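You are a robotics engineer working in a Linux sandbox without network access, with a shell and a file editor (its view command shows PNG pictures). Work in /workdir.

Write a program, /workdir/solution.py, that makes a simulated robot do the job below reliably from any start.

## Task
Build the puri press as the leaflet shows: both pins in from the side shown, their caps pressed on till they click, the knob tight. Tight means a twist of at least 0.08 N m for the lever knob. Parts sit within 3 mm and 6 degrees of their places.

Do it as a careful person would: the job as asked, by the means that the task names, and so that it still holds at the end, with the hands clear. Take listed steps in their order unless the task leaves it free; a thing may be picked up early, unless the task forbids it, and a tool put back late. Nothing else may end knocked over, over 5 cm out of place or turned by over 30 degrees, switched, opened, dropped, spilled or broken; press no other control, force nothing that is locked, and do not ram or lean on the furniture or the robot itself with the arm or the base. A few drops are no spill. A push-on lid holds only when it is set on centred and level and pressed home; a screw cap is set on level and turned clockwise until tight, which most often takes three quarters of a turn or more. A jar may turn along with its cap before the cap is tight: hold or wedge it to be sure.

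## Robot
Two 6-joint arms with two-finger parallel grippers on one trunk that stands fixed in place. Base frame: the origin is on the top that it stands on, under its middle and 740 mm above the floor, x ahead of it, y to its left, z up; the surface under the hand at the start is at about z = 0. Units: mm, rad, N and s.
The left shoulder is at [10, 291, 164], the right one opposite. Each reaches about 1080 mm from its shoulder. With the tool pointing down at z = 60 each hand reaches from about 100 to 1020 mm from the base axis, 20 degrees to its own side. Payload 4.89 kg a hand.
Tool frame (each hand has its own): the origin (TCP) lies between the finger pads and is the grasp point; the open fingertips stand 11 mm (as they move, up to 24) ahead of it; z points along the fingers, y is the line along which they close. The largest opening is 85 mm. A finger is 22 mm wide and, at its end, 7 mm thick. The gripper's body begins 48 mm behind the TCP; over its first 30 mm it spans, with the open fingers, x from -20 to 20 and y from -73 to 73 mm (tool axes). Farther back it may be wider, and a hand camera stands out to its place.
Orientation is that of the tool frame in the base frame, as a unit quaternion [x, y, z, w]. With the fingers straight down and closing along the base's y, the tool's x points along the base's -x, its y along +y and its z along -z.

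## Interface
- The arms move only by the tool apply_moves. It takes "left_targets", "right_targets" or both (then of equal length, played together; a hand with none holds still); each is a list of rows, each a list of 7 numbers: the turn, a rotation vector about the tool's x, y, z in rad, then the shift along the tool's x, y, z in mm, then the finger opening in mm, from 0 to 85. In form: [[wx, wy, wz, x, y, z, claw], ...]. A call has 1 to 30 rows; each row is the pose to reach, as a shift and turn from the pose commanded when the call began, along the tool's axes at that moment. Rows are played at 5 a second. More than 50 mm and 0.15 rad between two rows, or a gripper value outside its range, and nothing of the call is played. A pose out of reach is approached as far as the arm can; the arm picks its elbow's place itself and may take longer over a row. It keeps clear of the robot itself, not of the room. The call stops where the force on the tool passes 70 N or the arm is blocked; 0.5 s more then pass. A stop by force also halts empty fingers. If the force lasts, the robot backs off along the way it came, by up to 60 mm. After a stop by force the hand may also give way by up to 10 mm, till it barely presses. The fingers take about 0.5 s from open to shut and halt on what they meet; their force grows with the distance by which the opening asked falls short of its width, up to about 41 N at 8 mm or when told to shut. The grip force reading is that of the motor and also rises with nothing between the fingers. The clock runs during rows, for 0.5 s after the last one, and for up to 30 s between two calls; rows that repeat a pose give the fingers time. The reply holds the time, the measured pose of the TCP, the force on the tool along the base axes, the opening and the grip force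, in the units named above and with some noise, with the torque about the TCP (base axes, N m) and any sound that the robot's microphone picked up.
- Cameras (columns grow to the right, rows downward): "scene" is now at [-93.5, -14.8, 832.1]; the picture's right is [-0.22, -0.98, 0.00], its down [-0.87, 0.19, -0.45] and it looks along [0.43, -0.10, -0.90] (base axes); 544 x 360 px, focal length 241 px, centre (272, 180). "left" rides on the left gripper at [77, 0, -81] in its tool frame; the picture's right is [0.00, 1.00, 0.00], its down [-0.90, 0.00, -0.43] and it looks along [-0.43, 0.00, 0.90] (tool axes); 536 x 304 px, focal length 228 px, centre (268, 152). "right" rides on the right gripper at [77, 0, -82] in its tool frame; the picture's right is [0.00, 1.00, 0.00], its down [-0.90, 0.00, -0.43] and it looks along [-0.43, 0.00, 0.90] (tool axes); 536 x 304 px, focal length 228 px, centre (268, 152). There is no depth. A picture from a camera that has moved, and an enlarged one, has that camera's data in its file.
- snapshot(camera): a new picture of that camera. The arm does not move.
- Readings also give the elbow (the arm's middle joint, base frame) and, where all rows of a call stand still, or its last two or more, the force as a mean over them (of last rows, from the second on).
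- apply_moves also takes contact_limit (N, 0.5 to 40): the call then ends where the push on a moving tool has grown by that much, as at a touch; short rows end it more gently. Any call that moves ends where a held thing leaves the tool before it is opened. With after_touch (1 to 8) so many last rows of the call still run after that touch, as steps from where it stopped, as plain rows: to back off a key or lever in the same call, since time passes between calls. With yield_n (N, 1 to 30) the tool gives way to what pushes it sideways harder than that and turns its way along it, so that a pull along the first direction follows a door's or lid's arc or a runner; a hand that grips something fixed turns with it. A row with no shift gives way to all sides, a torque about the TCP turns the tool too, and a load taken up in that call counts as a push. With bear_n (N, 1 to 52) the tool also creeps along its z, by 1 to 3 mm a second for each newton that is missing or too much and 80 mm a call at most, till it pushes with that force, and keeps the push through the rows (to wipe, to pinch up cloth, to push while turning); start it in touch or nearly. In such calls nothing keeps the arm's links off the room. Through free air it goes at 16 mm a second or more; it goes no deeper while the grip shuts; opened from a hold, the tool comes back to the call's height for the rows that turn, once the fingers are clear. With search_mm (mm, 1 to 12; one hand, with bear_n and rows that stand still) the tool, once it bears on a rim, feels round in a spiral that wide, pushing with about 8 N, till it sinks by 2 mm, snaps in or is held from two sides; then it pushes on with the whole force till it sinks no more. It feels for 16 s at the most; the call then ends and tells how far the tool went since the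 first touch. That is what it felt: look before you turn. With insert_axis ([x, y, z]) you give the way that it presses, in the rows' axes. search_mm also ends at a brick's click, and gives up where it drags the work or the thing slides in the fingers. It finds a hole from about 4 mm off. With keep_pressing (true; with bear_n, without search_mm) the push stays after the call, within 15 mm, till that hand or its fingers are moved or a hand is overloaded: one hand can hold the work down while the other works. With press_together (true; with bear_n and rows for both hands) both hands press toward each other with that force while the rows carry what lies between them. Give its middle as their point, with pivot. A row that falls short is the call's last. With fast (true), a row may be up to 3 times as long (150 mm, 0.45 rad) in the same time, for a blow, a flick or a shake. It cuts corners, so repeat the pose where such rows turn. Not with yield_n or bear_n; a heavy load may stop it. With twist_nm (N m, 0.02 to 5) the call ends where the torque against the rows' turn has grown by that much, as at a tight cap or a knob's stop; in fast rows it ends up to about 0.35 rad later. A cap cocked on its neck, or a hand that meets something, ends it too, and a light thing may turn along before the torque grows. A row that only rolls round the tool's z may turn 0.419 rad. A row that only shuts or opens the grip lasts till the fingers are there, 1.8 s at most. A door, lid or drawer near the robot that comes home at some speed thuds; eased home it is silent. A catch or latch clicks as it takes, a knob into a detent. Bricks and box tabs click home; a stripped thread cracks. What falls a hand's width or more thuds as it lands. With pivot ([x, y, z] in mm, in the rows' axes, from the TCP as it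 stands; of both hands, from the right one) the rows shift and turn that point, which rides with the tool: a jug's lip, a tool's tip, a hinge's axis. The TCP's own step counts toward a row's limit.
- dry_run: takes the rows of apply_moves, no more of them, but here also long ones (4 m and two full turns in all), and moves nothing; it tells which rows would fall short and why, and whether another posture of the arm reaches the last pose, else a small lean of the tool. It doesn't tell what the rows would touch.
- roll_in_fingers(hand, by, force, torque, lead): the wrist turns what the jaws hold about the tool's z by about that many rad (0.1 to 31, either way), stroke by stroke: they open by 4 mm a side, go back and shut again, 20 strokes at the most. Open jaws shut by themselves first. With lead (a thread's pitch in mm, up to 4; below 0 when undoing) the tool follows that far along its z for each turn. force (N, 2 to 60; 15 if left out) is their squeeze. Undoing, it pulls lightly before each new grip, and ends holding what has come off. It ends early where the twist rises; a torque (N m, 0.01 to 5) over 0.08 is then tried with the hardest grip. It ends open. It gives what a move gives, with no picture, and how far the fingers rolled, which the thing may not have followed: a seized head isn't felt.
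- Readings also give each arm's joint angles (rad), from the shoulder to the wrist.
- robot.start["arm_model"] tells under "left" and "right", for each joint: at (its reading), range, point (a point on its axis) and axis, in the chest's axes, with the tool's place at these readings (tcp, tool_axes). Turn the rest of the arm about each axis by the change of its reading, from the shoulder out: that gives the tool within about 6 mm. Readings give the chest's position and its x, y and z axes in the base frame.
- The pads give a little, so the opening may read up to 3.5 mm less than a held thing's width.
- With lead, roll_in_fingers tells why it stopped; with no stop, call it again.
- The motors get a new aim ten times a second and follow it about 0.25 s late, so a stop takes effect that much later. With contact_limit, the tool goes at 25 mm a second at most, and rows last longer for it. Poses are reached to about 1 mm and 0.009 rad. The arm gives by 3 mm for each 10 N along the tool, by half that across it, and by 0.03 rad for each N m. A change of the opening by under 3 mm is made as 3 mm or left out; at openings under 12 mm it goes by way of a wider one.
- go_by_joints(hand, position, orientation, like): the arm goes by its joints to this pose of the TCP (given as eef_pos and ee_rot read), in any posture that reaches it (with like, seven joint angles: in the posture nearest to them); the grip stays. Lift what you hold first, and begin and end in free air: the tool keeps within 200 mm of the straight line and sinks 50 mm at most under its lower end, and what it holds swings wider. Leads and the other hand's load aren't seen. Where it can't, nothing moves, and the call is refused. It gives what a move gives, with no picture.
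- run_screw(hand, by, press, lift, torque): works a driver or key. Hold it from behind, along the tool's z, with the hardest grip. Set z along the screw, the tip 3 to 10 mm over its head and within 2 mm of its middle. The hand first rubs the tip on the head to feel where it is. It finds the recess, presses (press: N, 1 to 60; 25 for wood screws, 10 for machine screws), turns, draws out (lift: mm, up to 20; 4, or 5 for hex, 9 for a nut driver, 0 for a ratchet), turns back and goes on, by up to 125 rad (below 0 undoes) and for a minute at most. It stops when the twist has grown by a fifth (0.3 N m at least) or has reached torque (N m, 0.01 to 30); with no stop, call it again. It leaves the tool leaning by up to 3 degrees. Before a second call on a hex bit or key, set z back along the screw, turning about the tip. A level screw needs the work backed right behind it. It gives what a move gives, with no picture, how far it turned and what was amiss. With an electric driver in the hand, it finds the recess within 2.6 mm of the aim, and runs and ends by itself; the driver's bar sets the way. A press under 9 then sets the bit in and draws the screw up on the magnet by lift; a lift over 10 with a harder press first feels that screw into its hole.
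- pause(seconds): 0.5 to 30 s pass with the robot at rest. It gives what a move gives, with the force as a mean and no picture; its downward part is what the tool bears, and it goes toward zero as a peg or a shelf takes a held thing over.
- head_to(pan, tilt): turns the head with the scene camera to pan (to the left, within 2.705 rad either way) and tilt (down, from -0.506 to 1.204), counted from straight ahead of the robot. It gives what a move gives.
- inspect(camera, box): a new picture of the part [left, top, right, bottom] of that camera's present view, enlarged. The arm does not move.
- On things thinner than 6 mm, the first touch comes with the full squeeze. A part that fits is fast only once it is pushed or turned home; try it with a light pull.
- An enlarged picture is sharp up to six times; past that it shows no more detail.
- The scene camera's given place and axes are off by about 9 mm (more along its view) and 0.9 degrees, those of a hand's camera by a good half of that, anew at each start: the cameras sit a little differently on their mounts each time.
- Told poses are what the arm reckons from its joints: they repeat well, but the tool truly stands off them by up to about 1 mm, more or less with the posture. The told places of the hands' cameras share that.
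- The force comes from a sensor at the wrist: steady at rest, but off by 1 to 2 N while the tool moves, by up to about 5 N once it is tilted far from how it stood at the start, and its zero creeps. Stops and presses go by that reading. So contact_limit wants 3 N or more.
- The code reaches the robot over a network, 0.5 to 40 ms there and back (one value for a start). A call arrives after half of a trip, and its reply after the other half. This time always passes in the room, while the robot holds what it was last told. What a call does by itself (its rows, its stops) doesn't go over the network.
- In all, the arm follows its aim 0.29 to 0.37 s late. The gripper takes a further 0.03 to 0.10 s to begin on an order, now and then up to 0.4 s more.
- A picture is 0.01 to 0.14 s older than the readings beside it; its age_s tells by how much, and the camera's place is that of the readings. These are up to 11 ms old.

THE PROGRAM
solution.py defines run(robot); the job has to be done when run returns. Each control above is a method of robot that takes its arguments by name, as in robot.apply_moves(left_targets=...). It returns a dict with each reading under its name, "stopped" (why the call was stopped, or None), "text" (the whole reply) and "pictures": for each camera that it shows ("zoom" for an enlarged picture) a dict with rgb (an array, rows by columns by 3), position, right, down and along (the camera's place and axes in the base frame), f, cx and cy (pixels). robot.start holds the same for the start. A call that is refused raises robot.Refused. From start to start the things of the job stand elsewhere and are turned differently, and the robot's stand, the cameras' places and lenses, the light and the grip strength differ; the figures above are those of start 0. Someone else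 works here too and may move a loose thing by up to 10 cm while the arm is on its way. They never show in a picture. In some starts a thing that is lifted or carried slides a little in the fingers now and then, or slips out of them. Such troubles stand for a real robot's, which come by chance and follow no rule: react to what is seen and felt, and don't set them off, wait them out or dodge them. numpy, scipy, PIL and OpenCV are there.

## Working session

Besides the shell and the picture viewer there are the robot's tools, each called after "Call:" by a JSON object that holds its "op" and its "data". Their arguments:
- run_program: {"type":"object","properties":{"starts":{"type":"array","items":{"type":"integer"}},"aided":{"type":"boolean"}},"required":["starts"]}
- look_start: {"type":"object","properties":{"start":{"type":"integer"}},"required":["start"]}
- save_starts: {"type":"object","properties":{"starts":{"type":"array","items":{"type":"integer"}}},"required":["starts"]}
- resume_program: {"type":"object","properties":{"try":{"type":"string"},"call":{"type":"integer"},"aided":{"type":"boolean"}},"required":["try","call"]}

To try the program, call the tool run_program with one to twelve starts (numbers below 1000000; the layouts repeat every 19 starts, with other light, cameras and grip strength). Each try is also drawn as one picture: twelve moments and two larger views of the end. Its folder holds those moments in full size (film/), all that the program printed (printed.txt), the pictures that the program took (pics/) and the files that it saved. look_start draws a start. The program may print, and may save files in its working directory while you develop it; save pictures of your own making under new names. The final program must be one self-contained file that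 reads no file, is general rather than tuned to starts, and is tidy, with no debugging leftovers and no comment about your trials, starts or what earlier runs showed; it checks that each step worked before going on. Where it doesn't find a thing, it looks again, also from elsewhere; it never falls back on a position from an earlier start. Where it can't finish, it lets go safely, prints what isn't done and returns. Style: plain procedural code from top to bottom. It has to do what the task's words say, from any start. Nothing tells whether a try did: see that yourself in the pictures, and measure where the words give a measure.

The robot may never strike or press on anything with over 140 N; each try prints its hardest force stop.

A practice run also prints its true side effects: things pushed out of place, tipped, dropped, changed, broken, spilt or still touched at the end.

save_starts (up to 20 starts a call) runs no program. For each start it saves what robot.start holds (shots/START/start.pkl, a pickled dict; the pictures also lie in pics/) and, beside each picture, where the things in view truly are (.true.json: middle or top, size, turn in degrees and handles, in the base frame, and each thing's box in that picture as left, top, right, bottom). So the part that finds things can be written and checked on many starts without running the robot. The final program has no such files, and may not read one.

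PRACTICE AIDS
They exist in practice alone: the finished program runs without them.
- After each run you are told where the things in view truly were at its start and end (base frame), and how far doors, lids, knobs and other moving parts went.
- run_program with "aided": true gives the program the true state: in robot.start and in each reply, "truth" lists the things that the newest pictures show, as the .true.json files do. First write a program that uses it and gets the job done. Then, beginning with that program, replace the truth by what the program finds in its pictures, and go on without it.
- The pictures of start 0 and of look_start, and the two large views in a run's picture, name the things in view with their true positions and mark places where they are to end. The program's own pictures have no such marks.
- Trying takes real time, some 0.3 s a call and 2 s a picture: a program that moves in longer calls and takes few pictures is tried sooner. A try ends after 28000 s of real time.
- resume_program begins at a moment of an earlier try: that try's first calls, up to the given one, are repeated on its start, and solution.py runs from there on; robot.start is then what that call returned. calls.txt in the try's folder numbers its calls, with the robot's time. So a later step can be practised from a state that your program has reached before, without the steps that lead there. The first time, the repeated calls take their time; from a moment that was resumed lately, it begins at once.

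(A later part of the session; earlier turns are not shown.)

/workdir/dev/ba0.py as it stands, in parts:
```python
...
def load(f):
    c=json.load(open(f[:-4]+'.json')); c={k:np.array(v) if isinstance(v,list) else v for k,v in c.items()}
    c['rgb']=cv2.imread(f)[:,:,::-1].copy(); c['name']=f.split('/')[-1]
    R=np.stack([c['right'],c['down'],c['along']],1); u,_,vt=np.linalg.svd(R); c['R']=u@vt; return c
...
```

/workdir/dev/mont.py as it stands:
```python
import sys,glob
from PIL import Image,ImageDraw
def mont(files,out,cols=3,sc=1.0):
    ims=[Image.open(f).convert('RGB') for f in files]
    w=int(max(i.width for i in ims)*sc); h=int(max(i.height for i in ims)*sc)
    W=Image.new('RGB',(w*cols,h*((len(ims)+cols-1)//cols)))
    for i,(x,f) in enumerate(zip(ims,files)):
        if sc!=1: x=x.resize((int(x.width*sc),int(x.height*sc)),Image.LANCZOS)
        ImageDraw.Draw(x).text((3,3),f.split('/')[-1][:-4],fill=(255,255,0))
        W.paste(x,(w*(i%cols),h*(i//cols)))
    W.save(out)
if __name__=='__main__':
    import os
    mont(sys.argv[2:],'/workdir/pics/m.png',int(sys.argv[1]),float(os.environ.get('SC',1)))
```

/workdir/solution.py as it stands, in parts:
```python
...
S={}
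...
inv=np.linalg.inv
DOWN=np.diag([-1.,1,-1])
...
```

```bash
cd /workdir; cut -c1-420 runs/010_start31/log.txt; ls runs/010_start31/pics/*zoom.png; python3 dev/mont.py 3 runs/010_start31/pics/*zoom.png; cat runs/010_start31/calls.txt | tail -22
```

```text
at plate l [370.0, 244.8, 44.6] F [-0.2, 0.1, -0.3] M [-0.02, -0.06, -0.01] op 40.0 0.0  
grip l [369.9, 244.8, 44.8] F [-0.7, 0.0, -0.3] M [0.03, -0.18, 0.0] op 18.0 44.2  
lift l [370.9, 245.1, 136.2] F [0.2, 0.5, -5.0] M [-0.08, -0.02, -0.03] op 18.0 44.2  
over l [347.2, 49.9, 94.6] F [0.3, 0.2, -4.2] M [-0.03, 0.01, 0.01] op 18.0 43.6  
down l [347.2, 50.6, 64.7] F [-0.8, 0.5, -1.8] M [-0.01, -0.3, 0.05] op 18.0 43.5 stopped in row 13 (left hand): the force on the tool changed by as much as was asked; the commanded pose now lies on the row's line, as far along as the tool got 
grip l [347.2, 50.6, 64.7] F [0.1, -0.2, -0.1] M [-0.01, 0.0, 0.0] op 32.5 0.1  
at lever r [344.1, -105.3, 47.2] F [0.6, 0.1, 0.3] M [-0.01, 0.07, 0.0] op 36.5 0.0  
grip r [344.1, -105.3, 47.3] F [0.7, 0.1, 0.2] M [0.01, -0.09, 0.0] op 15.9 43.9  
lifted r [344.1, -105.6, 127.1] F [-0.1, -0.5, -2.4] M [0.06, 0.0, -0.01] op 15.9 44.2  
over r [344.1, 49.5, 111.1] F [0.0, 0.1, -1.2] M [-0.01, 0.01, 0.02] op 15.9 43.8  
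  truth [('plate', [346.0, 50.0, 45.0], -90.0, 0), ('lever', [343.0, 50.0, 97.0], -90.0, 0), ('e pin', [237.0, 293.0, 26.0], -44.0, 90), ('e pin', [237.0, 189.0, 26.0], -44.0, 90), (' knob', [407.0, -232.0, 28.0], 98.0, 0), ('n cap', [249.0, -183.0, 28.0], 0.0, 90), ('n cap', [309.0, -183.0, 28.0], 0.0, 90), (' base', [332.0, 50.0, 45.0], -90.0, 0)]
  truth [('plate', [346.0, 50.0, 45.0], -90.0, 0), ('lever', [343.0, 50.0, 97.0], -90.0, 0), ('e pin', [237.0, 293.0, 26.0], -44.0, 90), ('e pin', [237.0, 189.0, 26.0], -44.0, 90), (' knob', [407.0, -232.0, 28.0], 98.0, 0), ('n cap', [249.0, -183.0, 28.0], 0.0, 90), ('n cap', [309.0, -183.0, 28.0], 0.0, 90), (' base', [332.0, 50.0, 45.0], -90.0, 0)]
down r [343.9, 50.4, 85.8] F [0.1, 0.0, -1.5] M [0.01, 0.02, 0.02] op 15.9 43.7 stopped in row 16 (right hand): the force on the tool changed by as much as was asked; the commanded pose now lies on the row's line, as far along as the tool got 
grip r [343.9, 50.4, 85.7] F [0.1, -0.1, 0.2] M [0.03, 0.0, 0.02] op 30.4 0.0  
  truth [('plate', [346.0, 50.0, 45.0], -90.0, 0), ('lever', [343.0, 50.0, 71.0], -90.0, 0), ('e pin', [237.0, 293.0, 26.0], -38.0, 90), ('e pin', [237.0, 189.0, 26.0], -38.0, 90), (' knob', [407.0, -232.0, 28.0], 98.0, 0), ('n cap', [249.0, -183.0, 28.0], 0.0, 90), ('n cap', [309.0, -183.0, 28.0], 0.0, 90), (' base', [332.0, 50.0, 45.0], -90.0, 0)]
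at pin l [235.9, 222.5, 44.0] F [0.3, 0.2, 0.3] M [-0.03, 0.04, 0.0] op 31.9 0.0  
grip l [235.9, 222.5, 44.0] F [0.7, 0.3, 0.7] M [-0.05, 0.04, 0.02] op 15.7 44.0  
lifted l [238.1, 223.4, 123.4] F [0.0, 0.4, -1.2] M [-0.06, -0.02, -0.01] op 15.7 43.7  
pre l [238.7, 148.2, 83.8] F [0.0, -0.2, -0.3] M [0.03, 0.0, 0.0] op 15.7 43.8  
  truth [('plate', [346.0, 50.0, 45.0], -90.0, 0), ('lever', [343.0, 50.0, 71.0], -90.0, 0), ('e pin', [237.0, 293.0, 26.0], -18.0, 90), ('e pin', [239.0, 114.0, 66.0], -175.0, 90), (' knob', [407.0, -232.0, 28.0], 98.0, 0), ('n cap', [249.0, -183.0, 28.0], 0.0, 90), ('n cap', [309.0, -183.0, 28.0], 0.0, 90), (' base', [332.0, 50.0, 45.0], -90.0, 0)]
ins l [239.5, 86.6, 84.0] F [-0.5, 0.8, -0.3] M [-0.03, 0.06, -0.03] op 15.7 43.9  
grip l [239.5, 86.6, 83.9] F [0.6, 0.5, -0.1] M [-0.08, 0.06, -0.02] op 29.9 0.1  
  truth [('plate', [346.0, 50.0, 45.0], -90.0, 0), ('lever', [343.0, 50.0, 71.0], -90.0, 0), ('e pin', [237.0, 293.0, 26.0], -2.0, 90), ('e pin', [239.0, 52.0, 65.0], -13.0, 90), (' knob', [407.0, -232.0, 28.0], 98.0, 0), ('n cap', [249.0, -183.0, 28.0], 0.0, 90), ('n cap', [309.0, -183.0, 28.0], 0.0, 90), (' base', [332.0, 50.0, 45.0], -90.0, 0)]
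at knob r [406.5, -232.1, 54.3] F [0.7, 0.1, 0.0] M [-0.02, 0.12, -0.01] op 55.1 0.0  
grip r [406.5, -232.3, 54.5] F [0.3, 0.1, 0.0] M [-0.02, 0.05, 0.0] op 30.7 43.8  
lifted r [406.7, -232.2, 164.1] F [0.1, 0.3, -1.1] M [-0.07, 0.01, -0.01] op 30.7 43.9  
over r [444.7, 50.0, 134.1] F [0.2, -0.4, -0.4] M [0.04, 0.03, 0.01] op 30.7 44.0  
  truth [('plate', [346.0, 50.0, 45.0], -90.0, 0), ('lever', [343.0, 50.0, 71.0], -90.0, 0), ('e pin', [237.0, 293.0, 26.0], -2.0, 90), ('e pin', [239.0, 52.0, 65.0], -13.0, 90), (' knob', [445.0, 50.0, 108.0], 98.0, 0), ('n cap', [249.0, -183.0, 28.0], 0.0, 90), ('n cap', [309.0, -183.0, 28.0], 0.0, 90), (' base', [332.0, 50.0, 45.0], -90.0, 0)]
  truth [('plate', [346.0, 50.0, 45.0], -90.0, 0), ('lever', [343.0, 50.0, 71.0], -90.0, 0), ('e pin', [237.0, 293.0, 26.0], -2.0, 90), ('e pin', [239.0, 52.0, 65.0], -13.0, 90), (' knob', [445.0, 50.0, 108.0], 98.0, 0), ('n cap', [249.0, -183.0, 28.0], 0.0, 90), ('n cap', [309.0, -183.0, 28.0], 0.0, 90), (' base', [332.0, 50.0, 45.0], -90.0, 0)]
down r [444.7, 50.0, 124.2] F [0.5, 0.4, 0.4] M [-0.08, 0.06, 0.0] op 30.7 43.5 stopped in row 14 (right hand): the force on the tool changed by as much as was asked; the commanded pose now lies on the row's line, as far along as the tool got 
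  truth [('plate', [346.0, 50.0, 45.0], -90.0, 0), ('lever', [344.0, 50.0, 71.0], -90.0, 0), ('e pin', [236.0, 293.0, 26.0], -2.0, 90), ('e pin', [240.0, 53.0, 66.0], -6.0, 90), (' knob', [445.0, 50.0, 98.0], 98.0, 0), ('n cap', [249.0, -183.0, 28.0], 0.0, 90), ('n cap', [309.0, -183.0, 28.0], 0.0, 90), (' base', [332.0, 50.0, 45.0], -90.0, 0)]
roll r [444.1, 51.2, 123.5] F [0.3, 0.5, -0.5] M [-0.06, 0.05, -0.01] op 45.5 0.0  {'fingers rolled': 12.008, 'strokes': 6}
 [0.3, 0.5, -0.5]
right_mean force: [0.52, 0.35, -0.36]
right_torque: [-0.06, 0.05, -0.01]
right_opening: 45.5
right_grasp_force: 0.0
right_joint angles: [0.674, 0.37, 0.0, 1.721, 2.091, 1.592, 0.108]
right_elbow: [176.1, -319.1, 560.1]
chest position: [-0.1, 0.0, 164.0]
chest axes: [[1.0, 0.0, 0.0], [0.0, 1.0, 0.0], [0.0, 0.0, 1.0]]
head pan, tilt: [0.068, 1.089]
fingers rolled: 12.008
strokes: 6
  truth [('plate', [346.0, 50.0, 45.0], -90.0, 0), ('lever', [343.0, 51.0, 71.0], -90.0, 0), ('e pin', [236.0, 293.0, 26.0], -1.0, 90), ('e pin', [239.0, 53.0, 65.0], 0.0, 90), (' knob', [444.0, 51.0, 95.0], 130.0, 0), ('n cap', [249.0, -183.0, 28.0], 0.0, 90), ('n cap', [309.0, -183.0, 28.0], 0.0, 90), (' base', [332.0, 50.0, 45.0], -90.0, 0)]
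roll r [444.2, 50.1, 125.0] F [0.7, -0.2, -0.3] M [0.02, 0.08, -0.01] op 44.7 0.0  {'fingers rolled': 12.008, 'strokes': 5}
 [0.7, -0.2, -0.3]
right_mean force: [0.65, -0.05, -0.06]
right_torque: [0.02, 0.08, -0.01]
right_opening: 44.7
right_grasp_force: 0.0
right_joint angles: [0.667, 0.37, 0.0, 1.71, 2.068, 1.578, 2.676]
right_elbow: [177.0, -318.9, 559.9]
chest position: [-0.1, 0.0, 164.0]
chest axes: [[1.0, 0.0, 0.0], [0.0, 1.0, 0.0], [0.0, 0.0, 1.0]]
head pan, tilt: [0.068, 1.089]
fingers rolled: 12.008
strokes: 5
  truth [('plate', [346.0, 50.0, 45.0], -90.0, 0), ('lever', [342.0, 51.0, 71.0], -90.0, 0), ('e pin', [236.0, 293.0, 26.0], -1.0, 90), ('e pin', [239.0, 54.0, 65.0], 0.0, 90), (' knob', [443.0, 50.0, 93.0], 163.0, 0), ('n cap', [249.0, -183.0, 28.0], 0.0, 90), ('n cap', [309.0, -183.0, 28.0], 0.0, 90), (' base', [332.0, 50.0, 45.0], -90.0, 0)]
roll r [443.8, 50.6, 124.3] F [0.6, -0.4, 0.0] M [0.07, 0.1, 0.02] op 43.2 0.0  {'fingers rolled': 12.008, 'strokes': 5}
: [0.6, -0.4, 0.0]
right_mean force: [0.42, -0.35, -0.04]
right_torque: [0.07, 0.1, 0.02]
right_opening: 43.2
right_grasp_force: 0.0
right_joint angles: [0.668, 0.375, 0.0, 1.703, 2.056, 1.581, 2.114]
right_elbow: [178.0, -318.1, 559.0]
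chest position: [-0.1, 0.0, 164.0]
chest axes: [[1.0, 0.0, 0.0], [0.0, 1.0, 0.0], [0.0, 0.0, 1.0]]
head pan, tilt: [0.068, 1.089]
fingers rolled: 12.008
strokes: 5
  truth [('plate', [346.0, 50.0, 45.0], -90.0, 0), ('lever', [342.0, 50.0, 71.0], -90.0, 0), ('e pin', [236.0, 293.0, 26.0], -1.0, 90), ('e pin', [239.0, 54.0, 65.0], 0.0, 90), (' knob', [444.0, 50.0, 91.0], -164.0, 0), ('n cap', [249.0, -183.0, 28.0], 1.0, 90), ('n cap', [309.0, -183.0, 28.0], 1.0, 90), (' base', [332.0, 50.0, 45.0], -90.0, 0)]
roll r [444.4, 50.4, 125.7] F [0.8, -0.4, -0.2] M [0.05, 0.12, 0.0] op 42.3 0.0 the twist at the wrist rose to the torque asked for {'fingers rolled': 1.449, 'strokes': 3}
ht_torque: [0.05, 0.12, 0.0]
right_opening: 42.3
right_grasp_force: 0.0
right_joint angles: [0.668, 0.374, 0.0, 1.702, 2.056, 1.585, -0.087]
right_elbow: [177.0, -318.1, 560.0]
chest position: [-0.1, 0.0, 164.0]
chest axes: [[1.0, 0.0, 0.0], [0.0, 1.0, 0.0], [0.0, 0.0, 1.0]]
head pan, tilt: [0.068, 1.089]
fingers rolled: 1.449
strokes: 3
stopped: the twist at the wrist rose to the torque asked for
  truth [('plate', [345.0, 51.0, 45.0], -91.0, 0), ('lever', [342.0, 50.0, 71.0], -91.0, 0), ('e pin', [236.0, 293.0, 26.0], -1.0, 90), ('e pin', [238.0, 56.0, 65.0], -1.0, 90), (' knob', [443.0, 48.0, 90.0], 98.0, 0), ('n cap', [249.0, -183.0, 28.0], 1.0, 90), ('n cap', [309.0, -183.0, 28.0], 1.0, 90), (' base', [331.0, 51.0, 45.0], -91.0, 0)]
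up r [444.2, 50.2, 185.3] F [0.4, -0.1, -0.8] M [0.01, 0.05, -0.01] op 50.5 0.0  
  truth [('plate', [345.0, 51.0, 45.0], -91.0, 0), ('lever', [342.0, 50.0, 71.0], -91.0, 0), ('e pin', [236.0, 293.0, 26.0], -1.0, 90), ('e pin', [238.0, 56.0, 65.0], -1.0, 90), (' knob', [443.0, 48.0, 90.0], 98.0, 0), ('n cap', [249.0, -183.0, 28.0], 1.0, 90), ('n cap', [309.0, -183.0, 28.0], 1.0, 90), (' base', [331.0, 51.0, 45.0], -91.0, 0)]
runs/010_start31/pics/029_zoom.png
runs/010_start31/pics/031_zoom.png
runs/010_start31/pics/037_zoom.png
runs/010_start31/pics/049_zoom.png
runs/010_start31/pics/058_zoom.png
runs/010_start31/pics/067_zoom.png
runs/010_start31/pics/069_zoom.png
runs/010_start31/pics/072_zoom.png
runs/010_start31/pics/076_zoom.png
runs/010_start31/pics/080_zoom.png
runs/010_start31/pics/084_zoom.png
runs/010_start31/pics/088_zoom.png
runs/010_start31/pics/091_zoom.png
51 98.6 s snapshot
52 98.6 s inspect
53 98.6 s snapshot
54 98.6 s inspect
55 102.0 s apply_moves
56 102.0 s snapshot
57 102.0 s inspect
58 153.6 s roll_in_fingers
59 153.6 s snapshot
60 153.6 s inspect
61 196.5 s roll_in_fingers
62 196.5 s snapshot
63 196.6 s inspect
64 245.4 s roll_in_fingers
65 245.4 s snapshot
66 245.4 s inspect
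67 268.9 s roll_in_fingers
68 268.9 s snapshot
69 268.9 s inspect
70 270.1 s apply_moves
71 270.1 s snapshot
72 270.1 s inspect
```

View /workdir/pics/m.png

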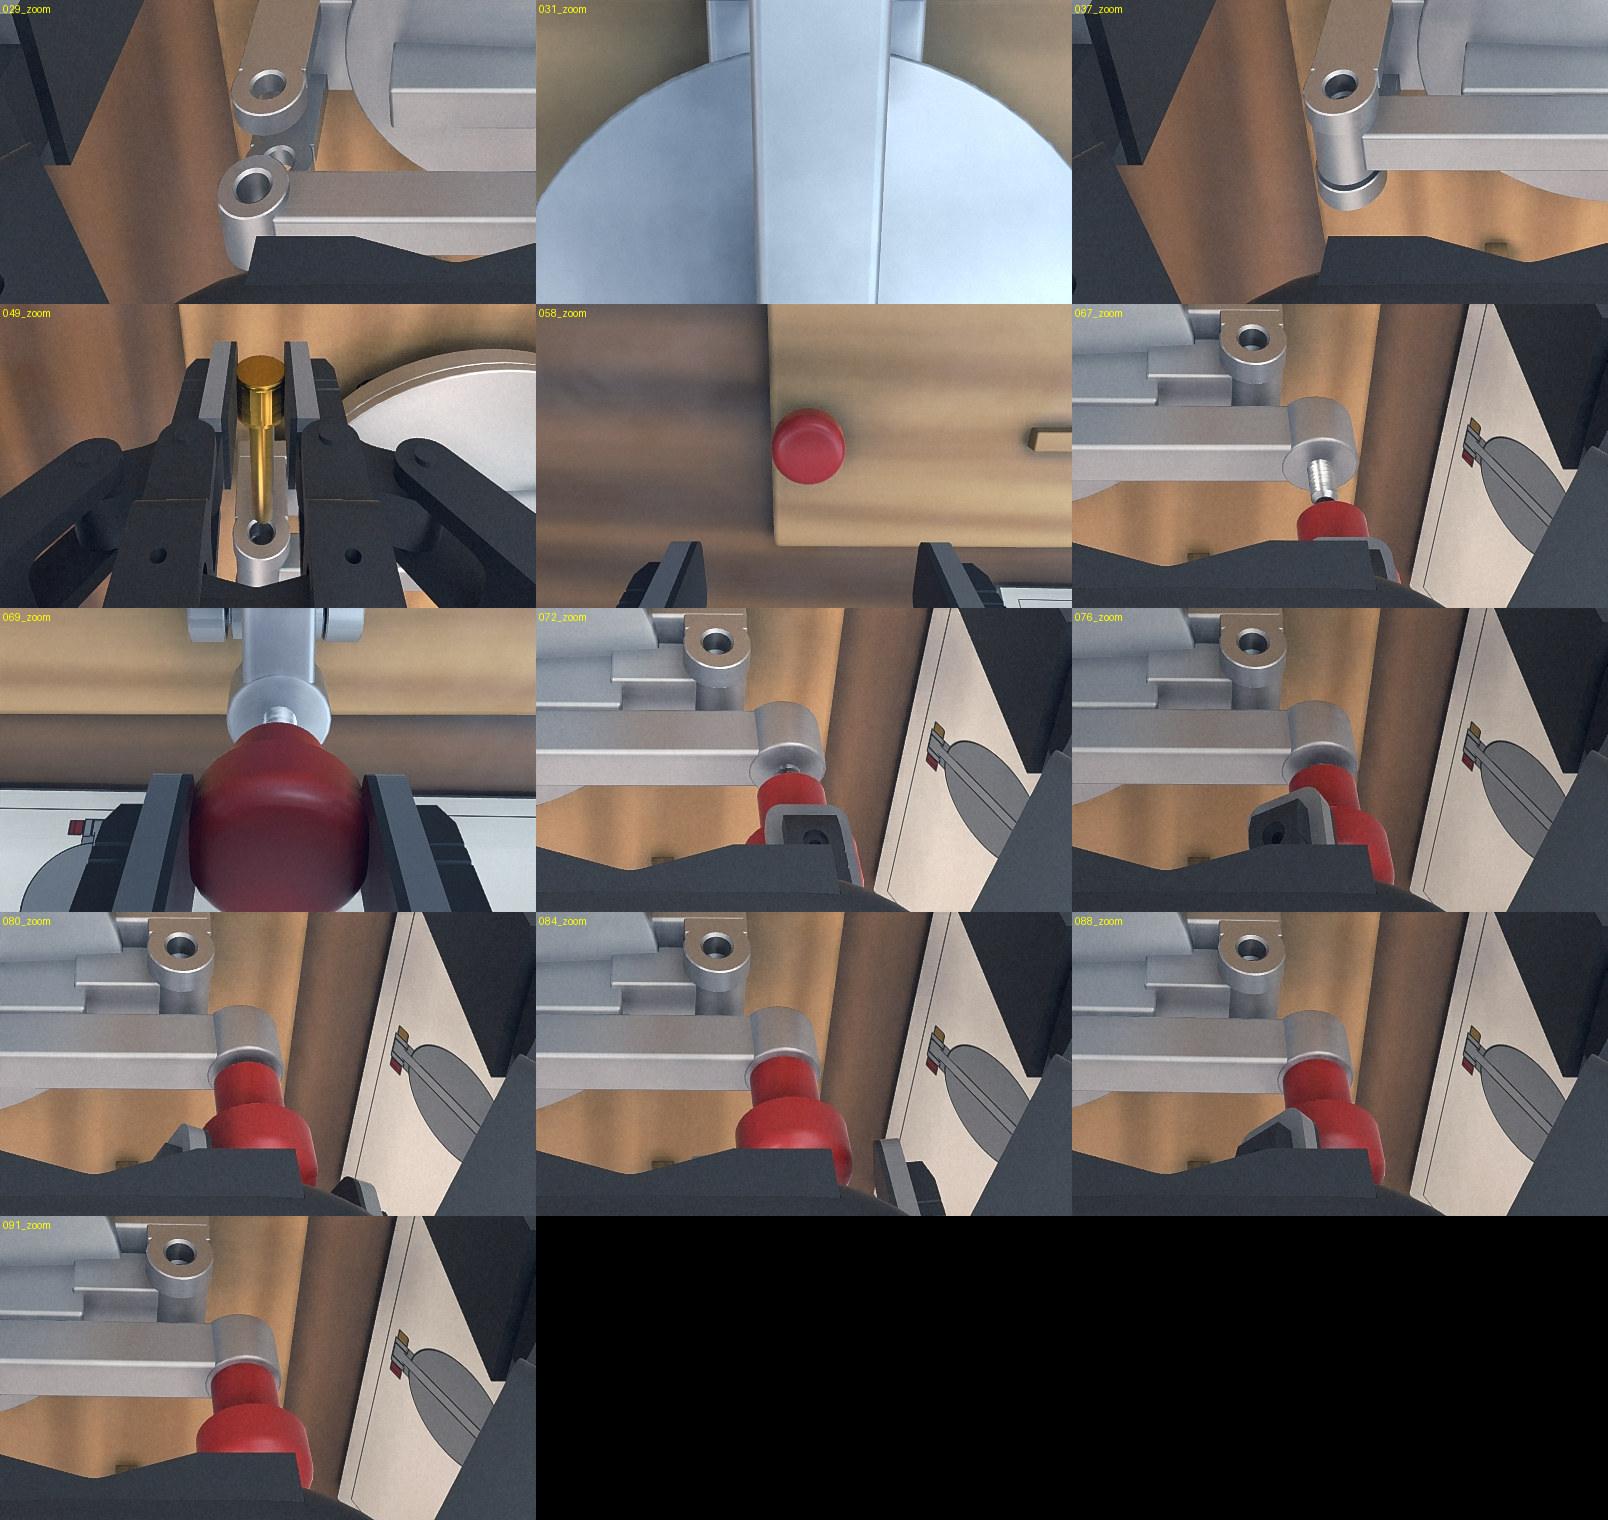

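```bash
cd /workdir; cat runs/010_start31/pics/029_zoom.json; echo; cat start0/pics/000_left.json; echo; cat > dev/probe_data.py <<'E'
import numpy as np, cv2, pickle, json
from scipy.spatial.transform import Rotation
EX,EY,EZ=np.eye(3); DOWN=np.diag([-1.,1,-1]); SIDE={'left':1,'right':-1}; S={}; inv=np.linalg.inv
def unit(v):
    v=np.asarray(v,float); return v/(np.linalg.norm(v,axis=-1,keepdims=True)+1e-12)
def turn(w): return Rotation.from_rotvec(w).as_matrix()
def rotvec(R): return Rotation.from_matrix(R).as_rotvec()
def frame(p=(0,0,0),R=np.eye(3)):
    T=np.eye(4); T[:3,:3]=R; T[:3,3]=p; return T
def at(T,P): return np.asarray(P,float)@T[:3,:3].T+T[:3,3]
def log(*a):
    with open('log.txt','a') as f: print(*a,file=f)
def tool(h): return frame(S['r'][h+'_eef_pos'],Rotation.from_quat(S['r'][h+'_ee_rot']).as_matrix())
def split(h,T):
    z=T[:3,2]; lean=unit(np.cross(-EZ,z))*np.arccos(np.clip(-z[2],-1,1)); U=turn(-lean)@T[:3,:3]@DOWN
    d=T[:3,3]-142*z-S['robot'].start['arm_model'][h]['point'][0]
    mid=np.arctan2(d[1],d[0])+SIDE[h]*np.arcsin(min(133/np.hypot(d[0],d[1]),1))
    return np.r_[T[:3,3],lean,mid+(np.arctan2(U[1,0],U[0,0])-mid+np.pi)%(2*np.pi)-np.pi]
def join(v): return frame(v[:3],turn(v[3:6])@turn(v[6]*EZ)@DOWN)
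def path(h,goals,step=45,swing=.135):
    out=[]; a=split(h,tool(h))
    for G in goals:
        b=split(h,G); n=int(max(np.linalg.norm((b-a)[:3])/step,(np.linalg.norm((b-a)[3:6])+abs(b[6]-a[6]))/swing))+1
        out+=[join(a+(b-a)*(i+1)/n) for i in range(n)]; a=b
    return out
def rows(T0,Ts,claw):
    return [[*map(float,rotvec(D[:3,:3])),*map(float,D[:3,3]),float(claw)] for D in inv(T0)@np.array(Ts)]
def move(h,goals,claw=85):
    Ts=path(h,goals); Ts.append(Ts[-1]); T0=tool(h)
    for i in range(0,len(Ts),22):
        S['r']=S['robot'].apply_moves(**{h+'_targets':rows(T0,Ts[i:i+22],claw)}); T0=Ts[i:i+22][-1]
    e=np.linalg.norm(tool(h)[:3,3]-goals[-1][:3,3])
    if e>2 or S['r']['stopped']: log('move short',h,goals[-1][:3,3].round(),e.round(1),S['r']['stopped'],[v for k,v in S['r'].items() if 'reach' in k])
def dry(h,goals,claw=30):
    r=S['robot'].dry_run(**{h+'_targets':rows(tool(h),path(h,goals,2000,1.2),claw)})
    return r
def cam(p):
    u,_,vt=np.linalg.svd(np.stack([p['right'],p['down'],p['along']],1)); return frame(p['position'],u@vt)
def shot(tag,h,P=None,rad=None):
    if P is None: r=S['robot'].snapshot(camera=h); p=r['pictures'][h]
    else:
        p0=S['lens'][h]; C=cam(p0) if h=='scene' else tool(h)@S['C'][h]; q=at(inv(C),P)
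        k=np.clip(p0['cy']*np.linalg.norm(q)/(p0['f']*rad),1,6); c=np.array([p0['cx'],p0['cy']]); half=c/k
        uv=np.clip(q[:2]/q[2]*p0['f']+c,half,2*c-half)
        r=S['robot'].inspect(camera=h,box=[float(x) for x in np.r_[uv-half,uv+half]]); p=r['pictures']['zoom']
    for t in r.get('truth',[]): S['truth'][(t['name'],round(t['centre'][0]/9),round(t['centre'][1]/9))]=t
    S['views'].append(dict(tag=tag,camera=h,pic=p,tools={k:tool(k) for k in SIDE},opening={k:S['r'][k+'_opening'] for k in SIDE}))
    return p
def over(h,P,dist,yaw=0,tilt=0,off=0):
    R=turn(yaw*EZ)@turn(-tilt*EY)@DOWN; C=S['C'][h]; ray=R@C[:3,:3]@[0,np.sin(off),np.cos(off)]
    return frame(np.array(P,float)-dist*ray-R@C[:3,3],R)
def true(n): return [np.array(t['centre']) for t in S['truth'].values() if t['name']==n]
def run(robot):
    S.update(robot=robot,r=robot.start,views=[],truth={},lens=dict(robot.start['pictures']))
    S['C']={h:inv(tool(h))@cam(robot.start['pictures'][h]) for h in SIDE}
    park={h:frame([340,s*350,300],DOWN) for h,s in SIDE.items()}
    for h in SIDE:
        T=tool(h); move(h,[frame([T[0,3],T[1,3],370],DOWN),frame([340,SIDE[h]*350,370],DOWN),park[h]])
    robot.head_to(pan=0,tilt=1.1); S['lens']['scene']=shot('scene','scene'); shot('scenez','scene',[380,0,20],330)
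    b=true('press base')[0]*[1,1,0]+[0,0,30]
    for h,s in SIDE.items():
        move(h,[over(h,b+[0,s*170,0],400,0,-.3,-.15)]); shot('survey',h)
        move(h,[over(h,b,250,0,0,-.15)]); shot('calA',h,b,130)
        move(h,[over(h,b,230,-s*1.57,.45,-.1)]); shot('calB',h,b,90)
        move(h,[over(h,b,220,s*1.57,0,-.1)]); shot('calC',h,b,90)
        names=['press plate','hinge pin'] if s>0 else ['press lever','pin cap','lever knob']
        for n in names:
            P=min(true(n),key=lambda p:-p[0]+s*p[1]); big=n[:5]=='press'
            if P[0]>480: move(h,[frame([330,-300,300],DOWN)])
            move(h,[over(h,P,280 if big else 220,0,-.25 if P[0]<230 else 0,-.15)]); shot('hover '+n,h)
            if not big: shot('close '+n,h,P,40)
        move(h,[park[h]])
    pickle.dump(dict(views=S['views'],truth=list(S['truth'].values()),C=S['C']),open('data.pkl','wb'))
    if abs(b[0]-232)<3 and b[1]<-40:
        for h,P in (('right',(149,-288,28)),('right',(149,-338,28)),('right',(149,-238,28)),('left',(137,323,26)),('left',(137,273,26)),('left',(137,223,26))):
            s=SIDE[h]
            for side in (1,-1):
                for lean in (0,.15,.3,.45):
                    row=[]
                    for tilt in (.15,0,-.15,-.3,-.45,-.6):
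                        R=turn(lean*EY)@turn(-s*tilt*EX)@turn(-s*side*np.pi/2*EZ)@DOWN; G=frame(np.array(P)-19*R[:,2],R)
                        r=dry(h,[frame([300,s*200,200],R),frame(G[:3,3]-70*R[:,2],R),G]); k=[x for x in r if 'short' in x]
                        row.append('ok' if not k else '--')
                        if k and lean==0 and tilt==0: log(r['text'][:500])
                    log(h,P,'cam out' if side>0 else 'cam in',lean,row)
E
cp dev/probe_data.py solution.py
```

```text
{"position": [299.2, 296.9, 251.5], "right": [1.0, 0.0009, -0.0002], "down": [0.001, -0.9017, 0.4324], "along": [0.0001, -0.4324, -0.9017], "f": 911.6, "cx": 472.8, "cy": -304.0, "age_s": 0.034}
{"position": [478.4, 83.6, 437.2], "right": [0.0001, 1.0, -0.0008], "down": [0.9026, 0.0003, 0.4306], "along": [0.4306, -0.0007, -0.9026], "f": 227.9, "cx": 268.0, "cy": 152.0, "age_s": 0.087}
```

Call:
{"op": "run_program", "data": {"starts": [25,40,60,80,100,122], "aided": true}}

```text
start 25: the program ran to its end; ended at 52 s after 326 calls; force stops 0; side effects: none; picture: runs/011_start25/film.png
truly, at the start (base frame, mm): press plate middle [250.0, 145.0, 25.0], turned -8.0 degrees; press lever middle [243.0, -205.0, 33.0], turned -90.0 degrees; hinge pin middle [137.0, 193.0, 26.0], turned -85.0 degrees; hinge pin middle [137.0, 89.0, 26.0], turned -85.0 degrees; lever knob middle [262.0, -330.0, 28.0], turned 12.0 degrees; puri press leaflet middle [513.0, -59.0, 133.0], turned -90.0 degrees
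truly, at the end (base frame, mm): press plate middle [250.0, 145.0, 25.0], turned -8.0 degrees; press lever middle [243.0, -205.0, 33.0], turned -90.0 degrees; hinge pin middle [137.0, 193.0, 26.0], turned -85.0 degrees; hinge pin middle [137.0, 89.0, 26.0], turned -85.0 degrees; lever knob middle [262.0, -330.0, 28.0], turned 12.0 degrees; pin cap middle [209.0, -283.0, 28.0], turned 0.0 degrees; egg pakoda middle [344.0, 421.0, 25.0], turned -60.0 degrees; red chutney pot middle [428.0, 421.0, 26.0], turned -90.0 degrees; egg pakoda middle [268.0, 421.0, 25.0], turned 160.0 degrees; platter middle [350.0, 460.0, 6.0], turned -90.0 degrees; egg pakoda middle [344.0, 499.0, 25.0], turned -130.0 degrees; green chutney pot middle [428.0, 499.0, 26.0], turned -90.0 degrees; egg pakoda middle [268.0, 499.0, 25.0], turned 90.0 degrees; puri press leaflet middle [513.0, -59.0, 133.0], turned -90.0 degrees; press base middle [232.0, -50.0, 45.0], turned -90.0 degrees; small bamboo board middle [240.0, -50.0, 13.0], turned -90.0 degrees

start 40: the program ran to its end; ended at 53 s after 38 calls; force stops 0; side effects: none; picture: runs/011_start40/film.png
truly, at the start (base frame, mm): press plate middle [269.0, 245.0, 25.0], turned -90.0 degrees; press lever middle [200.0, -143.0, 25.0], turned -87.0 degrees; hinge pin middle [137.0, 189.0, 26.0], turned -85.0 degrees; lever knob middle [347.0, -211.0, 28.0], turned -108.0 degrees; pin cap middle [149.0, -183.0, 28.0], turned 0.0 degrees; pin cap middle [209.0, -183.0, 28.0], turned 0.0 degrees; red chutney pot middle [428.0, 521.0, 26.0], turned -90.0 degrees; green chutney pot middle [428.0, 599.0, 26.0], turned -90.0 degrees; puri press leaflet middle [510.0, 134.0, 133.0], turned -90.0 degrees; platter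 middle [350.0, 560.0, 6.0], turned -90.0 degrees
truly, at the end (base frame, mm): press plate middle [269.0, 245.0, 25.0], turned -90.0 degrees; press lever middle [200.0, -143.0, 25.0], turned -87.0 degrees; hinge pin middle [137.0, 293.0, 26.0], turned -85.0 degrees; hinge pin middle [137.0, 189.0, 26.0], turned -85.0 degrees; lever knob middle [347.0, -211.0, 28.0], turned -108.0 degrees; pin cap middle [209.0, -183.0, 28.0], turned 0.0 degrees; egg pakoda middle [344.0, 521.0, 25.0], turned -60.0 degrees; red chutney pot middle [428.0, 521.0, 26.0], turned -90.0 degrees; egg pakoda middle [268.0, 521.0, 25.0], turned 160.0 degrees; puri press leaflet middle [510.0, 134.0, 133.0], turned -90.0 degrees; platter middle [350.0, 560.0, 6.0], turned -90.0 degrees; egg pakoda middle [344.0, 599.0, 25.0], turned -130.0 degrees; green chutney pot middle [428.0, 599.0, 26.0], turned -90.0 degrees; egg pakoda middle [268.0, 599.0, 25.0], turned 90.0 degrees; press base middle [232.0, 50.0, 45.0], turned -90.0 degrees; small bamboo board middle [240.0, 50.0, 13.0], turned -90.0 degrees

start 60: the program ran to its end; ended at 52 s after 38 calls; force stops 0; side effects: none; picture: runs/011_start60/film.png
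truly, at the start (base frame, mm): press plate middle [369.0, 95.0, 25.0], turned -90.0 degrees; press lever middle [292.0, -384.0, 25.0], turned -86.0 degrees; hinge pin middle [237.0, 143.0, 26.0], turned -85.0 degrees; hinge pin middle [237.0, 39.0, 26.0], turned -85.0 degrees; lever knob middle [327.0, -220.0, 28.0], turned 169.0 degrees; pin cap middle [309.0, -333.0, 28.0], turned 0.0 degrees; puri press leaflet middle [603.0, -168.0, 133.0], turned -87.0 degrees; red chutney pot middle [528.0, 371.0, 26.0], turned -90.0 degrees; egg pakoda middle [444.0, 371.0, 25.0], turned -60.0 degrees; press base middle [332.0, -100.0, 45.0], turned -90.0 degrees; small bamboo board middle [340.0, -100.0, 13.0], turned -90.0 degrees; egg pakoda middle [368.0, 371.0, 25.0], turned 160.0 degrees; platter middle [450.0, 410.0, 6.0], turned -90.0 degrees; green chutney pot middle [528.0, 449.0, 26.0], turned -90.0 degrees
truly, at the end (base frame, mm): press plate middle [369.0, 95.0, 25.0], turned -90.0 degrees; press lever middle [292.0, -384.0, 25.0], turned -86.0 degrees; hinge pin middle [237.0, 143.0, 26.0], turned -85.0 degrees; hinge pin middle [237.0, 39.0, 26.0], turned -85.0 degrees; lever knob middle [327.0, -220.0, 28.0], turned 169.0 degrees; pin cap middle [249.0, -333.0, 28.0], turned 0.0 degrees; pin cap middle [309.0, -333.0, 28.0], turned 0.0 degrees; egg pakoda middle [368.0, 371.0, 25.0], turned 160.0 degrees; egg pakoda middle [368.0, 449.0, 25.0], turned 90.0 degrees; egg pakoda middle [444.0, 371.0, 25.0], turned -60.0 degrees; egg pakoda middle [444.0, 449.0, 25.0], turned -130.0 degrees; platter middle [450.0, 410.0, 6.0], turned -90.0 degrees; red chutney pot middle [528.0, 371.0, 26.0], turned -90.0 degrees; green chutney pot middle [528.0, 449.0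, 26.0], turned -90.0 degrees; press base middle [332.0, -100.0, 45.0], turned -90.0 degrees; puri press leaflet middle [603.0, -168.0, 133.0], turned -87.0 degrees

start 80: the program ran to its end; ended at 51 s after 38 calls; force stops 0; side effects: none; picture: runs/011_start80/film.png
truly, at the start (base frame, mm): press plate middle [330.0, 231.0, 25.0], turned 16.0 degrees; press lever middle [293.0, -155.0, 33.0], turned -90.0 degrees; hinge pin middle [187.0, 243.0, 26.0], turned -85.0 degrees; hinge pin middle [187.0, 139.0, 26.0], turned -85.0 degrees; lever knob middle [386.0, -202.0, 28.0], turned 78.0 degrees; puri press leaflet middle [557.0, -13.0, 133.0], turned -87.0 degrees; red chutney pot middle [478.0, 471.0, 26.0], turned -90.0 degrees; egg pakoda middle [394.0, 471.0, 25.0], turned -60.0 degrees; press base middle [282.0, 0.0, 45.0], turned -90.0 degrees; small bamboo board middle [290.0, 0.0, 13.0], turned -90.0 degrees; egg pakoda middle [318.0, 471.0, 25.0], turned 160.0 degrees; platter middle [400.0, 510.0, 6.0], turned -90.0 degrees; green chutney pot middle [478.0, 549.0, 26.0], turned -90.0 degrees; egg pakoda middle [394.0, 549.0, 25.0], turned -130.0 degrees
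truly, at the end (base frame, mm): press plate middle [330.0, 231.0, 25.0], turned 16.0 degrees; press lever middle [293.0, -155.0, 33.0], turned -90.0 degrees; hinge pin middle [187.0, 243.0, 26.0], turned -85.0 degrees; hinge pin middle [187.0, 139.0, 26.0], turned -85.0 degrees; lever knob middle [386.0, -202.0, 28.0], turned 78.0 degrees; pin cap middle [259.0, -233.0, 28.0], turned 0.0 degrees; egg pakoda middle [318.0, 471.0, 25.0], turned 160.0 degrees; egg pakoda middle [394.0, 471.0, 25.0], turned -60.0 degrees; red chutney pot middle [478.0, 471.0, 26.0], turned -90.0 degrees; platter middle [400.0, 510.0, 6.0], turned -90.0 degrees; egg pakoda middle [318.0, 549.0, 25.0], turned 90.0 degrees; egg pakoda middle [394.0, 549.0, 25.0], turned -130.0 degrees; green chutney pot middle [478.0, 549.0, 26.0], turned -90.0 degrees; press base middle [282.0, 0.0, 45.0], turned -90.0 degrees

start 100: the program ran to its end; ended at 51 s after 38 calls; force stops 0; side effects: none; picture: runs/011_start100/film.png
truly, at the start (base frame, mm): press plate middle [365.0, 180.0, 25.0], turned 75.0 degrees; press lever middle [300.0, -193.0, 32.0], turned 103.0 degrees; hinge pin middle [237.0, 193.0, 26.0], turned -85.0 degrees; hinge pin middle [237.0, 89.0, 26.0], turned -85.0 degrees; lever knob middle [450.0, -224.0, 28.0], turned -61.0 degrees; puri press leaflet middle [600.0, -44.0, 133.0], turned -93.0 degrees; red chutney pot middle [528.0, 421.0, 26.0], turned -90.0 degrees; press base middle [332.0, -50.0, 45.0], turned -90.0 degrees; small bamboo board middle [340.0, -50.0, 13.0], turned -90.0 degrees; egg pakoda middle [444.0, 421.0, 25.0], turned -60.0 degrees; green chutney pot middle [528.0, 499.0, 26.0], turned -90.0 degrees; egg pakoda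 middle [368.0, 421.0, 25.0], turned 160.0 degrees; platter middle [450.0, 460.0, 6.0], turned -90.0 degrees
truly, at the end (base frame, mm): press plate middle [365.0, 180.0, 25.0], turned 75.0 degrees; press lever middle [300.0, -193.0, 32.0], turned 103.0 degrees; hinge pin middle [237.0, 193.0, 26.0], turned -85.0 degrees; hinge pin middle [237.0, 89.0, 26.0], turned -85.0 degrees; lever knob middle [450.0, -224.0, 28.0], turned -61.0 degrees; pin cap middle [249.0, -283.0, 28.0], turned 0.0 degrees; pin cap middle [309.0, -283.0, 28.0], turned 0.0 degrees; egg pakoda middle [368.0, 421.0, 25.0], turned 160.0 degrees; egg pakoda middle [444.0, 421.0, 25.0], turned -60.0 degrees; egg pakoda middle [368.0, 499.0, 25.0], turned 90.0 degrees; egg pakoda middle [444.0, 499.0, 25.0], turned -130.0 degrees; platter middle [450.0, 460.0, 6.0], turned -90.0 degrees; red chutney pot middle [528.0, 421.0, 26.0], turned -90.0 degrees; green chutney pot middle [528.0, 499.0, 26.0], turned -90.0 degrees; press base middle [332.0, -50.0, 45.0], turned -90.0 degrees; small bamboo board middle [340.0, -50.0, 13.0], turned -90.0 degrees

start 122: the program ran to its end; ended at 54 s after 39 calls; force stops 0; side effects: none; picture: runs/011_start122/film.png
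truly, at the start (base frame, mm): press plate middle [374.0, 200.0, 25.0], turned 17.0 degrees; press lever middle [362.0, -161.0, 33.0], turned -105.0 degrees; hinge pin middle [237.0, 243.0, 26.0], turned -85.0 degrees; hinge pin middle [237.0, 139.0, 26.0], turned -85.0 degrees; lever knob middle [537.0, -268.0, 16.0], turned 108.0 degrees; pin cap middle [249.0, -233.0, 28.0], turned 0.0 degrees; pin cap middle [309.0, -233.0, 28.0], turned 0.0 degrees; puri press leaflet middle [608.0, -5.0, 133.0], turned -91.0 degrees; press base middle [332.0, 0.0, 45.0], turned -90.0 degrees; small bamboo board middle [340.0, 0.0, 13.0], turned -90.0 degrees; red chutney pot middle [528.0, 471.0, 26.0], turned -90.0 degrees; egg pakoda middle [444.0, 471.0, 25.0], turned -60.0 degrees; egg pakoda middle [368.0, 471.0, 25.0], turned 160.0 degrees
truly, at the end (base frame, mm): press plate middle [374.0, 200.0, 25.0], turned 17.0 degrees; press lever middle [362.0, -161.0, 33.0], turned -105.0 degrees; hinge pin middle [237.0, 243.0, 26.0], turned -85.0 degrees; hinge pin middle [237.0, 139.0, 26.0], turned -85.0 degrees; lever knob middle [537.0, -268.0, 16.0], turned 108.0 degrees; pin cap middle [249.0, -233.0, 28.0], turned 0.0 degrees; pin cap middle [309.0, -233.0, 28.0], turned 0.0 degrees; egg pakoda middle [368.0, 471.0, 25.0], turned 160.0 degrees; egg pakoda middle [444.0, 471.0, 25.0], turned -60.0 degrees; egg pakoda middle [368.0, 549.0, 25.0], turned 90.0 degrees; platter middle [450.0, 510.0, 6.0], turned -90.0 degrees; red chutney pot middle [528.0, 471.0, 26.0], turned -90.0 degrees; egg pakoda middle [444.0, 549.0, 25.0], turned -130.0 degrees; green chutney pot middle [528.0, 549.0, 26.0], turned -90.0 degrees; press base middle [332.0, 0.0, 45.0], turned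 -90.0 degrees
```

```bash
cd /workdir; tail -n 100 runs/011_*/log.txt | cut -c1-400
```

```text
right hand would fall short: row 3, 4 (row 3: the arm would meet the robot's body; short by 62.0 mm and 0.0 rad; no clear posture reaches the last pose from here; it does with the tool turned by [-0.524, 0.0, 0.0] rad about the base axes)
right (149, -288, 28) cam out 0 ['--', '--', '--', 'ok', 'ok', 'ok']
right (149, -288, 28) cam out 0.15 ['--', '--', '--', 'ok', 'ok', 'ok']
right (149, -288, 28) cam out 0.3 ['--', '--', '--', 'ok', 'ok', 'ok']
right (149, -288, 28) cam out 0.45 ['--', '--', '--', 'ok', 'ok', 'ok']
right hand would fall short: row 3, 4 (row 3: the arm would meet the robot's body; short by 62.0 mm and 0.0 rad; no clear posture reaches the last pose from here; it does with the tool turned by [-0.524, 0.0, 0.0] rad about the base axes)
right (149, -288, 28) cam in 0 ['--', '--', '--', 'ok', 'ok', 'ok']
right (149, -288, 28) cam in 0.15 ['--', '--', '--', 'ok', 'ok', 'ok']
right (149, -288, 28) cam in 0.3 ['--', '--', '--', 'ok', 'ok', 'ok']
right (149, -288, 28) cam in 0.45 ['--', '--', '--', 'ok', 'ok', 'ok']
right hand would fall short: row 3, 4 (row 3: the arm would meet the robot's body; short by 94.0 mm and 0.0 rad; no clear posture reaches the last pose from here)
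right (149, -338, 28) cam out 0 ['--', '--', '--', '--', '--', '--']
right (149, -338, 28) cam out 0.15 ['--', '--', '--', '--', '--', '--']
right (149, -338, 28) cam out 0.3 ['--', '--', '--', '--', '--', '--']
right (149, -338, 28) cam out 0.45 ['--', '--', '--', '--', '--', '--']
right hand would fall short: row 3, 4 (row 3: the arm would meet the robot's body; short by 94.0 mm and 0.0 rad; no clear posture reaches the last pose from here)
right (149, -338, 28) cam in 0 ['--', '--', '--', '--', '--', '--']
right (149, -338, 28) cam in 0.15 ['--', '--', '--', '--', '--', '--']
right (149, -338, 28) cam in 0.3 ['--', '--', '--', '--', '--', '--']
right (149, -338, 28) cam in 0.45 ['--', '--', '--', '--', '--', '--']
right hand would fall short: row 3, 4 (row 3: the arm would meet the robot's body; short by 12.0 mm and 0.0 rad; no clear posture reaches the last pose from here; it does with the tool turned by [0.0, -0.262, 0.0] rad about the base axes)
right (149, -238, 28) cam out 0 ['--', '--', 'ok', 'ok', 'ok', 'ok']
right (149, -238, 28) cam out 0.15 ['--', '--', 'ok', 'ok', 'ok', 'ok']
right (149, -238, 28) cam out 0.3 ['--', 'ok', 'ok', 'ok', 'ok', 'ok']
right (149, -238, 28) cam out 0.45 ['--', 'ok', 'ok', 'ok', 'ok', 'ok']
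right hand would fall short: row 3, 4 (row 3: the arm would meet the robot's body; short by 12.0 mm and 0.0 rad; no clear posture reaches the last pose from here; it does with the tool turned by [0.0, 0.262, 0.0] rad about the base axes)
right (149, -238, 28) cam in 0 ['--', '--', 'ok', 'ok', 'ok', 'ok']
right (149, -238, 28) cam in 0.15 ['--', '--', 'ok', 'ok', 'ok', 'ok']
right (149, -238, 28) cam in 0.3 ['--', 'ok', 'ok', 'ok', 'ok', 'ok']
right (149, -238, 28) cam in 0.45 ['--', 'ok', 'ok', 'ok', 'ok', 'ok']
left hand would fall short: row 3, 4 (row 3: the arm would meet the robot's body; short by 94.0 mm and 0.0 rad; no clear posture reaches the last pose from here)
left (137, 323, 26) cam out 0 ['--', '--', '--', '--', '--', '--']
left (137, 323, 26) cam out 0.15 ['--', '--', '--', '--', '--', '--']
left (137, 323, 26) cam out 0.3 ['--', '--', '--', '--', '--', '--']
left (137, 323, 26) cam out 0.45 ['--', '--', '--', '--', '--', '--']
left hand would fall short: row 3, 4 (row 3: the arm would meet the robot's body; short by 94.0 mm and 0.0 rad; no clear posture reaches the last pose from here)
left (137, 323, 26) cam in 0 ['--', '--', '--', '--', '--', '--']
left (137, 323, 26) cam in 0.15 ['--', '--', '--', '--', '--', '--']
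left (137, 323, 26) cam in 0.3 ['--', '--', '--', '--', '--', '--']
left (137, 323, 26) cam in 0.45 ['--', '--', '--', '--', '--', '--']
left hand would fall short: row 3, 4 (row 3: the arm would meet the robot's body; short by 60.0 mm and 0.0 rad; no clear posture reaches the last pose from here; it does with the tool turned by [0.367, 0.367, 0.0] rad about the base axes)
left (137, 273, 26) cam out 0 ['--', '--', '--', 'ok', 'ok', 'ok']
left (137, 273, 26) cam out 0.15 ['--', '--', '--', 'ok', 'ok', 'ok']
left (137, 273, 26) cam out 0.3 ['--', '--', '--', 'ok', 'ok', 'ok']
left (137, 273, 26) cam out 0.45 ['--', '--', '--', 'ok', 'ok', 'ok']
left hand would fall short: row 3, 4 (row 3: the arm would meet the robot's body; short by 60.0 mm and 0.0 rad; no clear posture reaches the last pose from here; it does with the tool turned by [0.192, -0.192, 0.0] rad about the base axes)
left (137, 273, 26) cam in 0 ['--', '--', '--', 'ok', 'ok', 'ok']
left (137, 273, 26) cam in 0.15 ['--', '--', '--', 'ok', 'ok', 'ok']
left (137, 273, 26) cam in 0.3 ['--', '--', '--', 'ok', 'ok', 'ok']
left (137, 273, 26) cam in 0.45 ['--', '--', '--', 'ok', 'ok', 'ok']
left hand would fall short: row 4 (row 4: the arm would meet the robot's body; short by 22.0 mm and 0.0 rad; no clear posture reaches the last pose from here; it does with the tool turned by [0.0, 0.262, 0.0] rad about the base axes)
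left (137, 223, 26) cam out 0 ['--', '--', 'ok', 'ok', 'ok', 'ok']
left (137, 223, 26) cam out 0.15 ['--', 'ok', 'ok', 'ok', 'ok', 'ok']
left (137, 223, 26) cam out 0.3 ['--', 'ok', 'ok', 'ok', 'ok', 'ok']
left (137, 223, 26) cam out 0.45 ['--', 'ok', 'ok', 'ok', 'ok', 'ok']
left hand would fall short: row 4 (row 4: the arm would meet the robot's body; short by 22.0 mm and 0.0 rad; no clear posture reaches the last pose from here; it does with the tool turned by [0.0, -0.262, 0.0] rad about the base axes)
left (137, 223, 26) cam in 0 ['--', '--', 'ok', 'ok', 'ok', 'ok']
left (137, 223, 26) cam in 0.15 ['--', 'ok', 'ok', 'ok', 'ok', 'ok']
left (137, 223, 26) cam in 0.3 ['--', 'ok', 'ok', 'ok', 'ok', 'ok']
left (137, 223, 26) cam in 0.45 ['--', 'ok', 'ok', 'ok', 'ok', 'ok']
```

```bash
cd /workdir; cat > dev/show.py <<'E'
import pickle,sys,cv2,numpy as np
def sheet(ims,cols,out='/workdir/pics/m.png',sc=1):
    h=max(i.shape[0] for i in ims); w=max(i.shape[1] for i in ims)
    ims=[np.pad(i,((0,h-i.shape[0]),(0,w-i.shape[1]),(0,0))) for i in ims]
    while len(ims)%cols: ims.append(ims[0]*0)
    M=np.vstack([np.hstack(ims[i:i+cols]) for i in range(0,len(ims),cols)])[:,:,::-1]
    cv2.imwrite(out,cv2.resize(M,None,fx=sc,fy=sc,interpolation=cv2.INTER_AREA) if sc!=1 else M)
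def label(im,t):
    im=np.ascontiguousarray(im).copy(); cv2.putText(im,t,(3,12),0,0.42,(255,255,0),1,cv2.LINE_AA); return im
E
python3 - <<'E'
import sys; sys.path.insert(0,'dev')
from show import *
ims=[]
for s in (25,40,60,122):
    D=pickle.load(open(f'runs/011_start{s}/data.pkl','rb'))
    ims+=[label(v['pic']['rgb'],f"{s} {v['tag']} {v['camera']}") for v in D['views'] if v['tag'] in('scenez','survey')]
sheet(ims,3)
E
```

```text
(no output)
```

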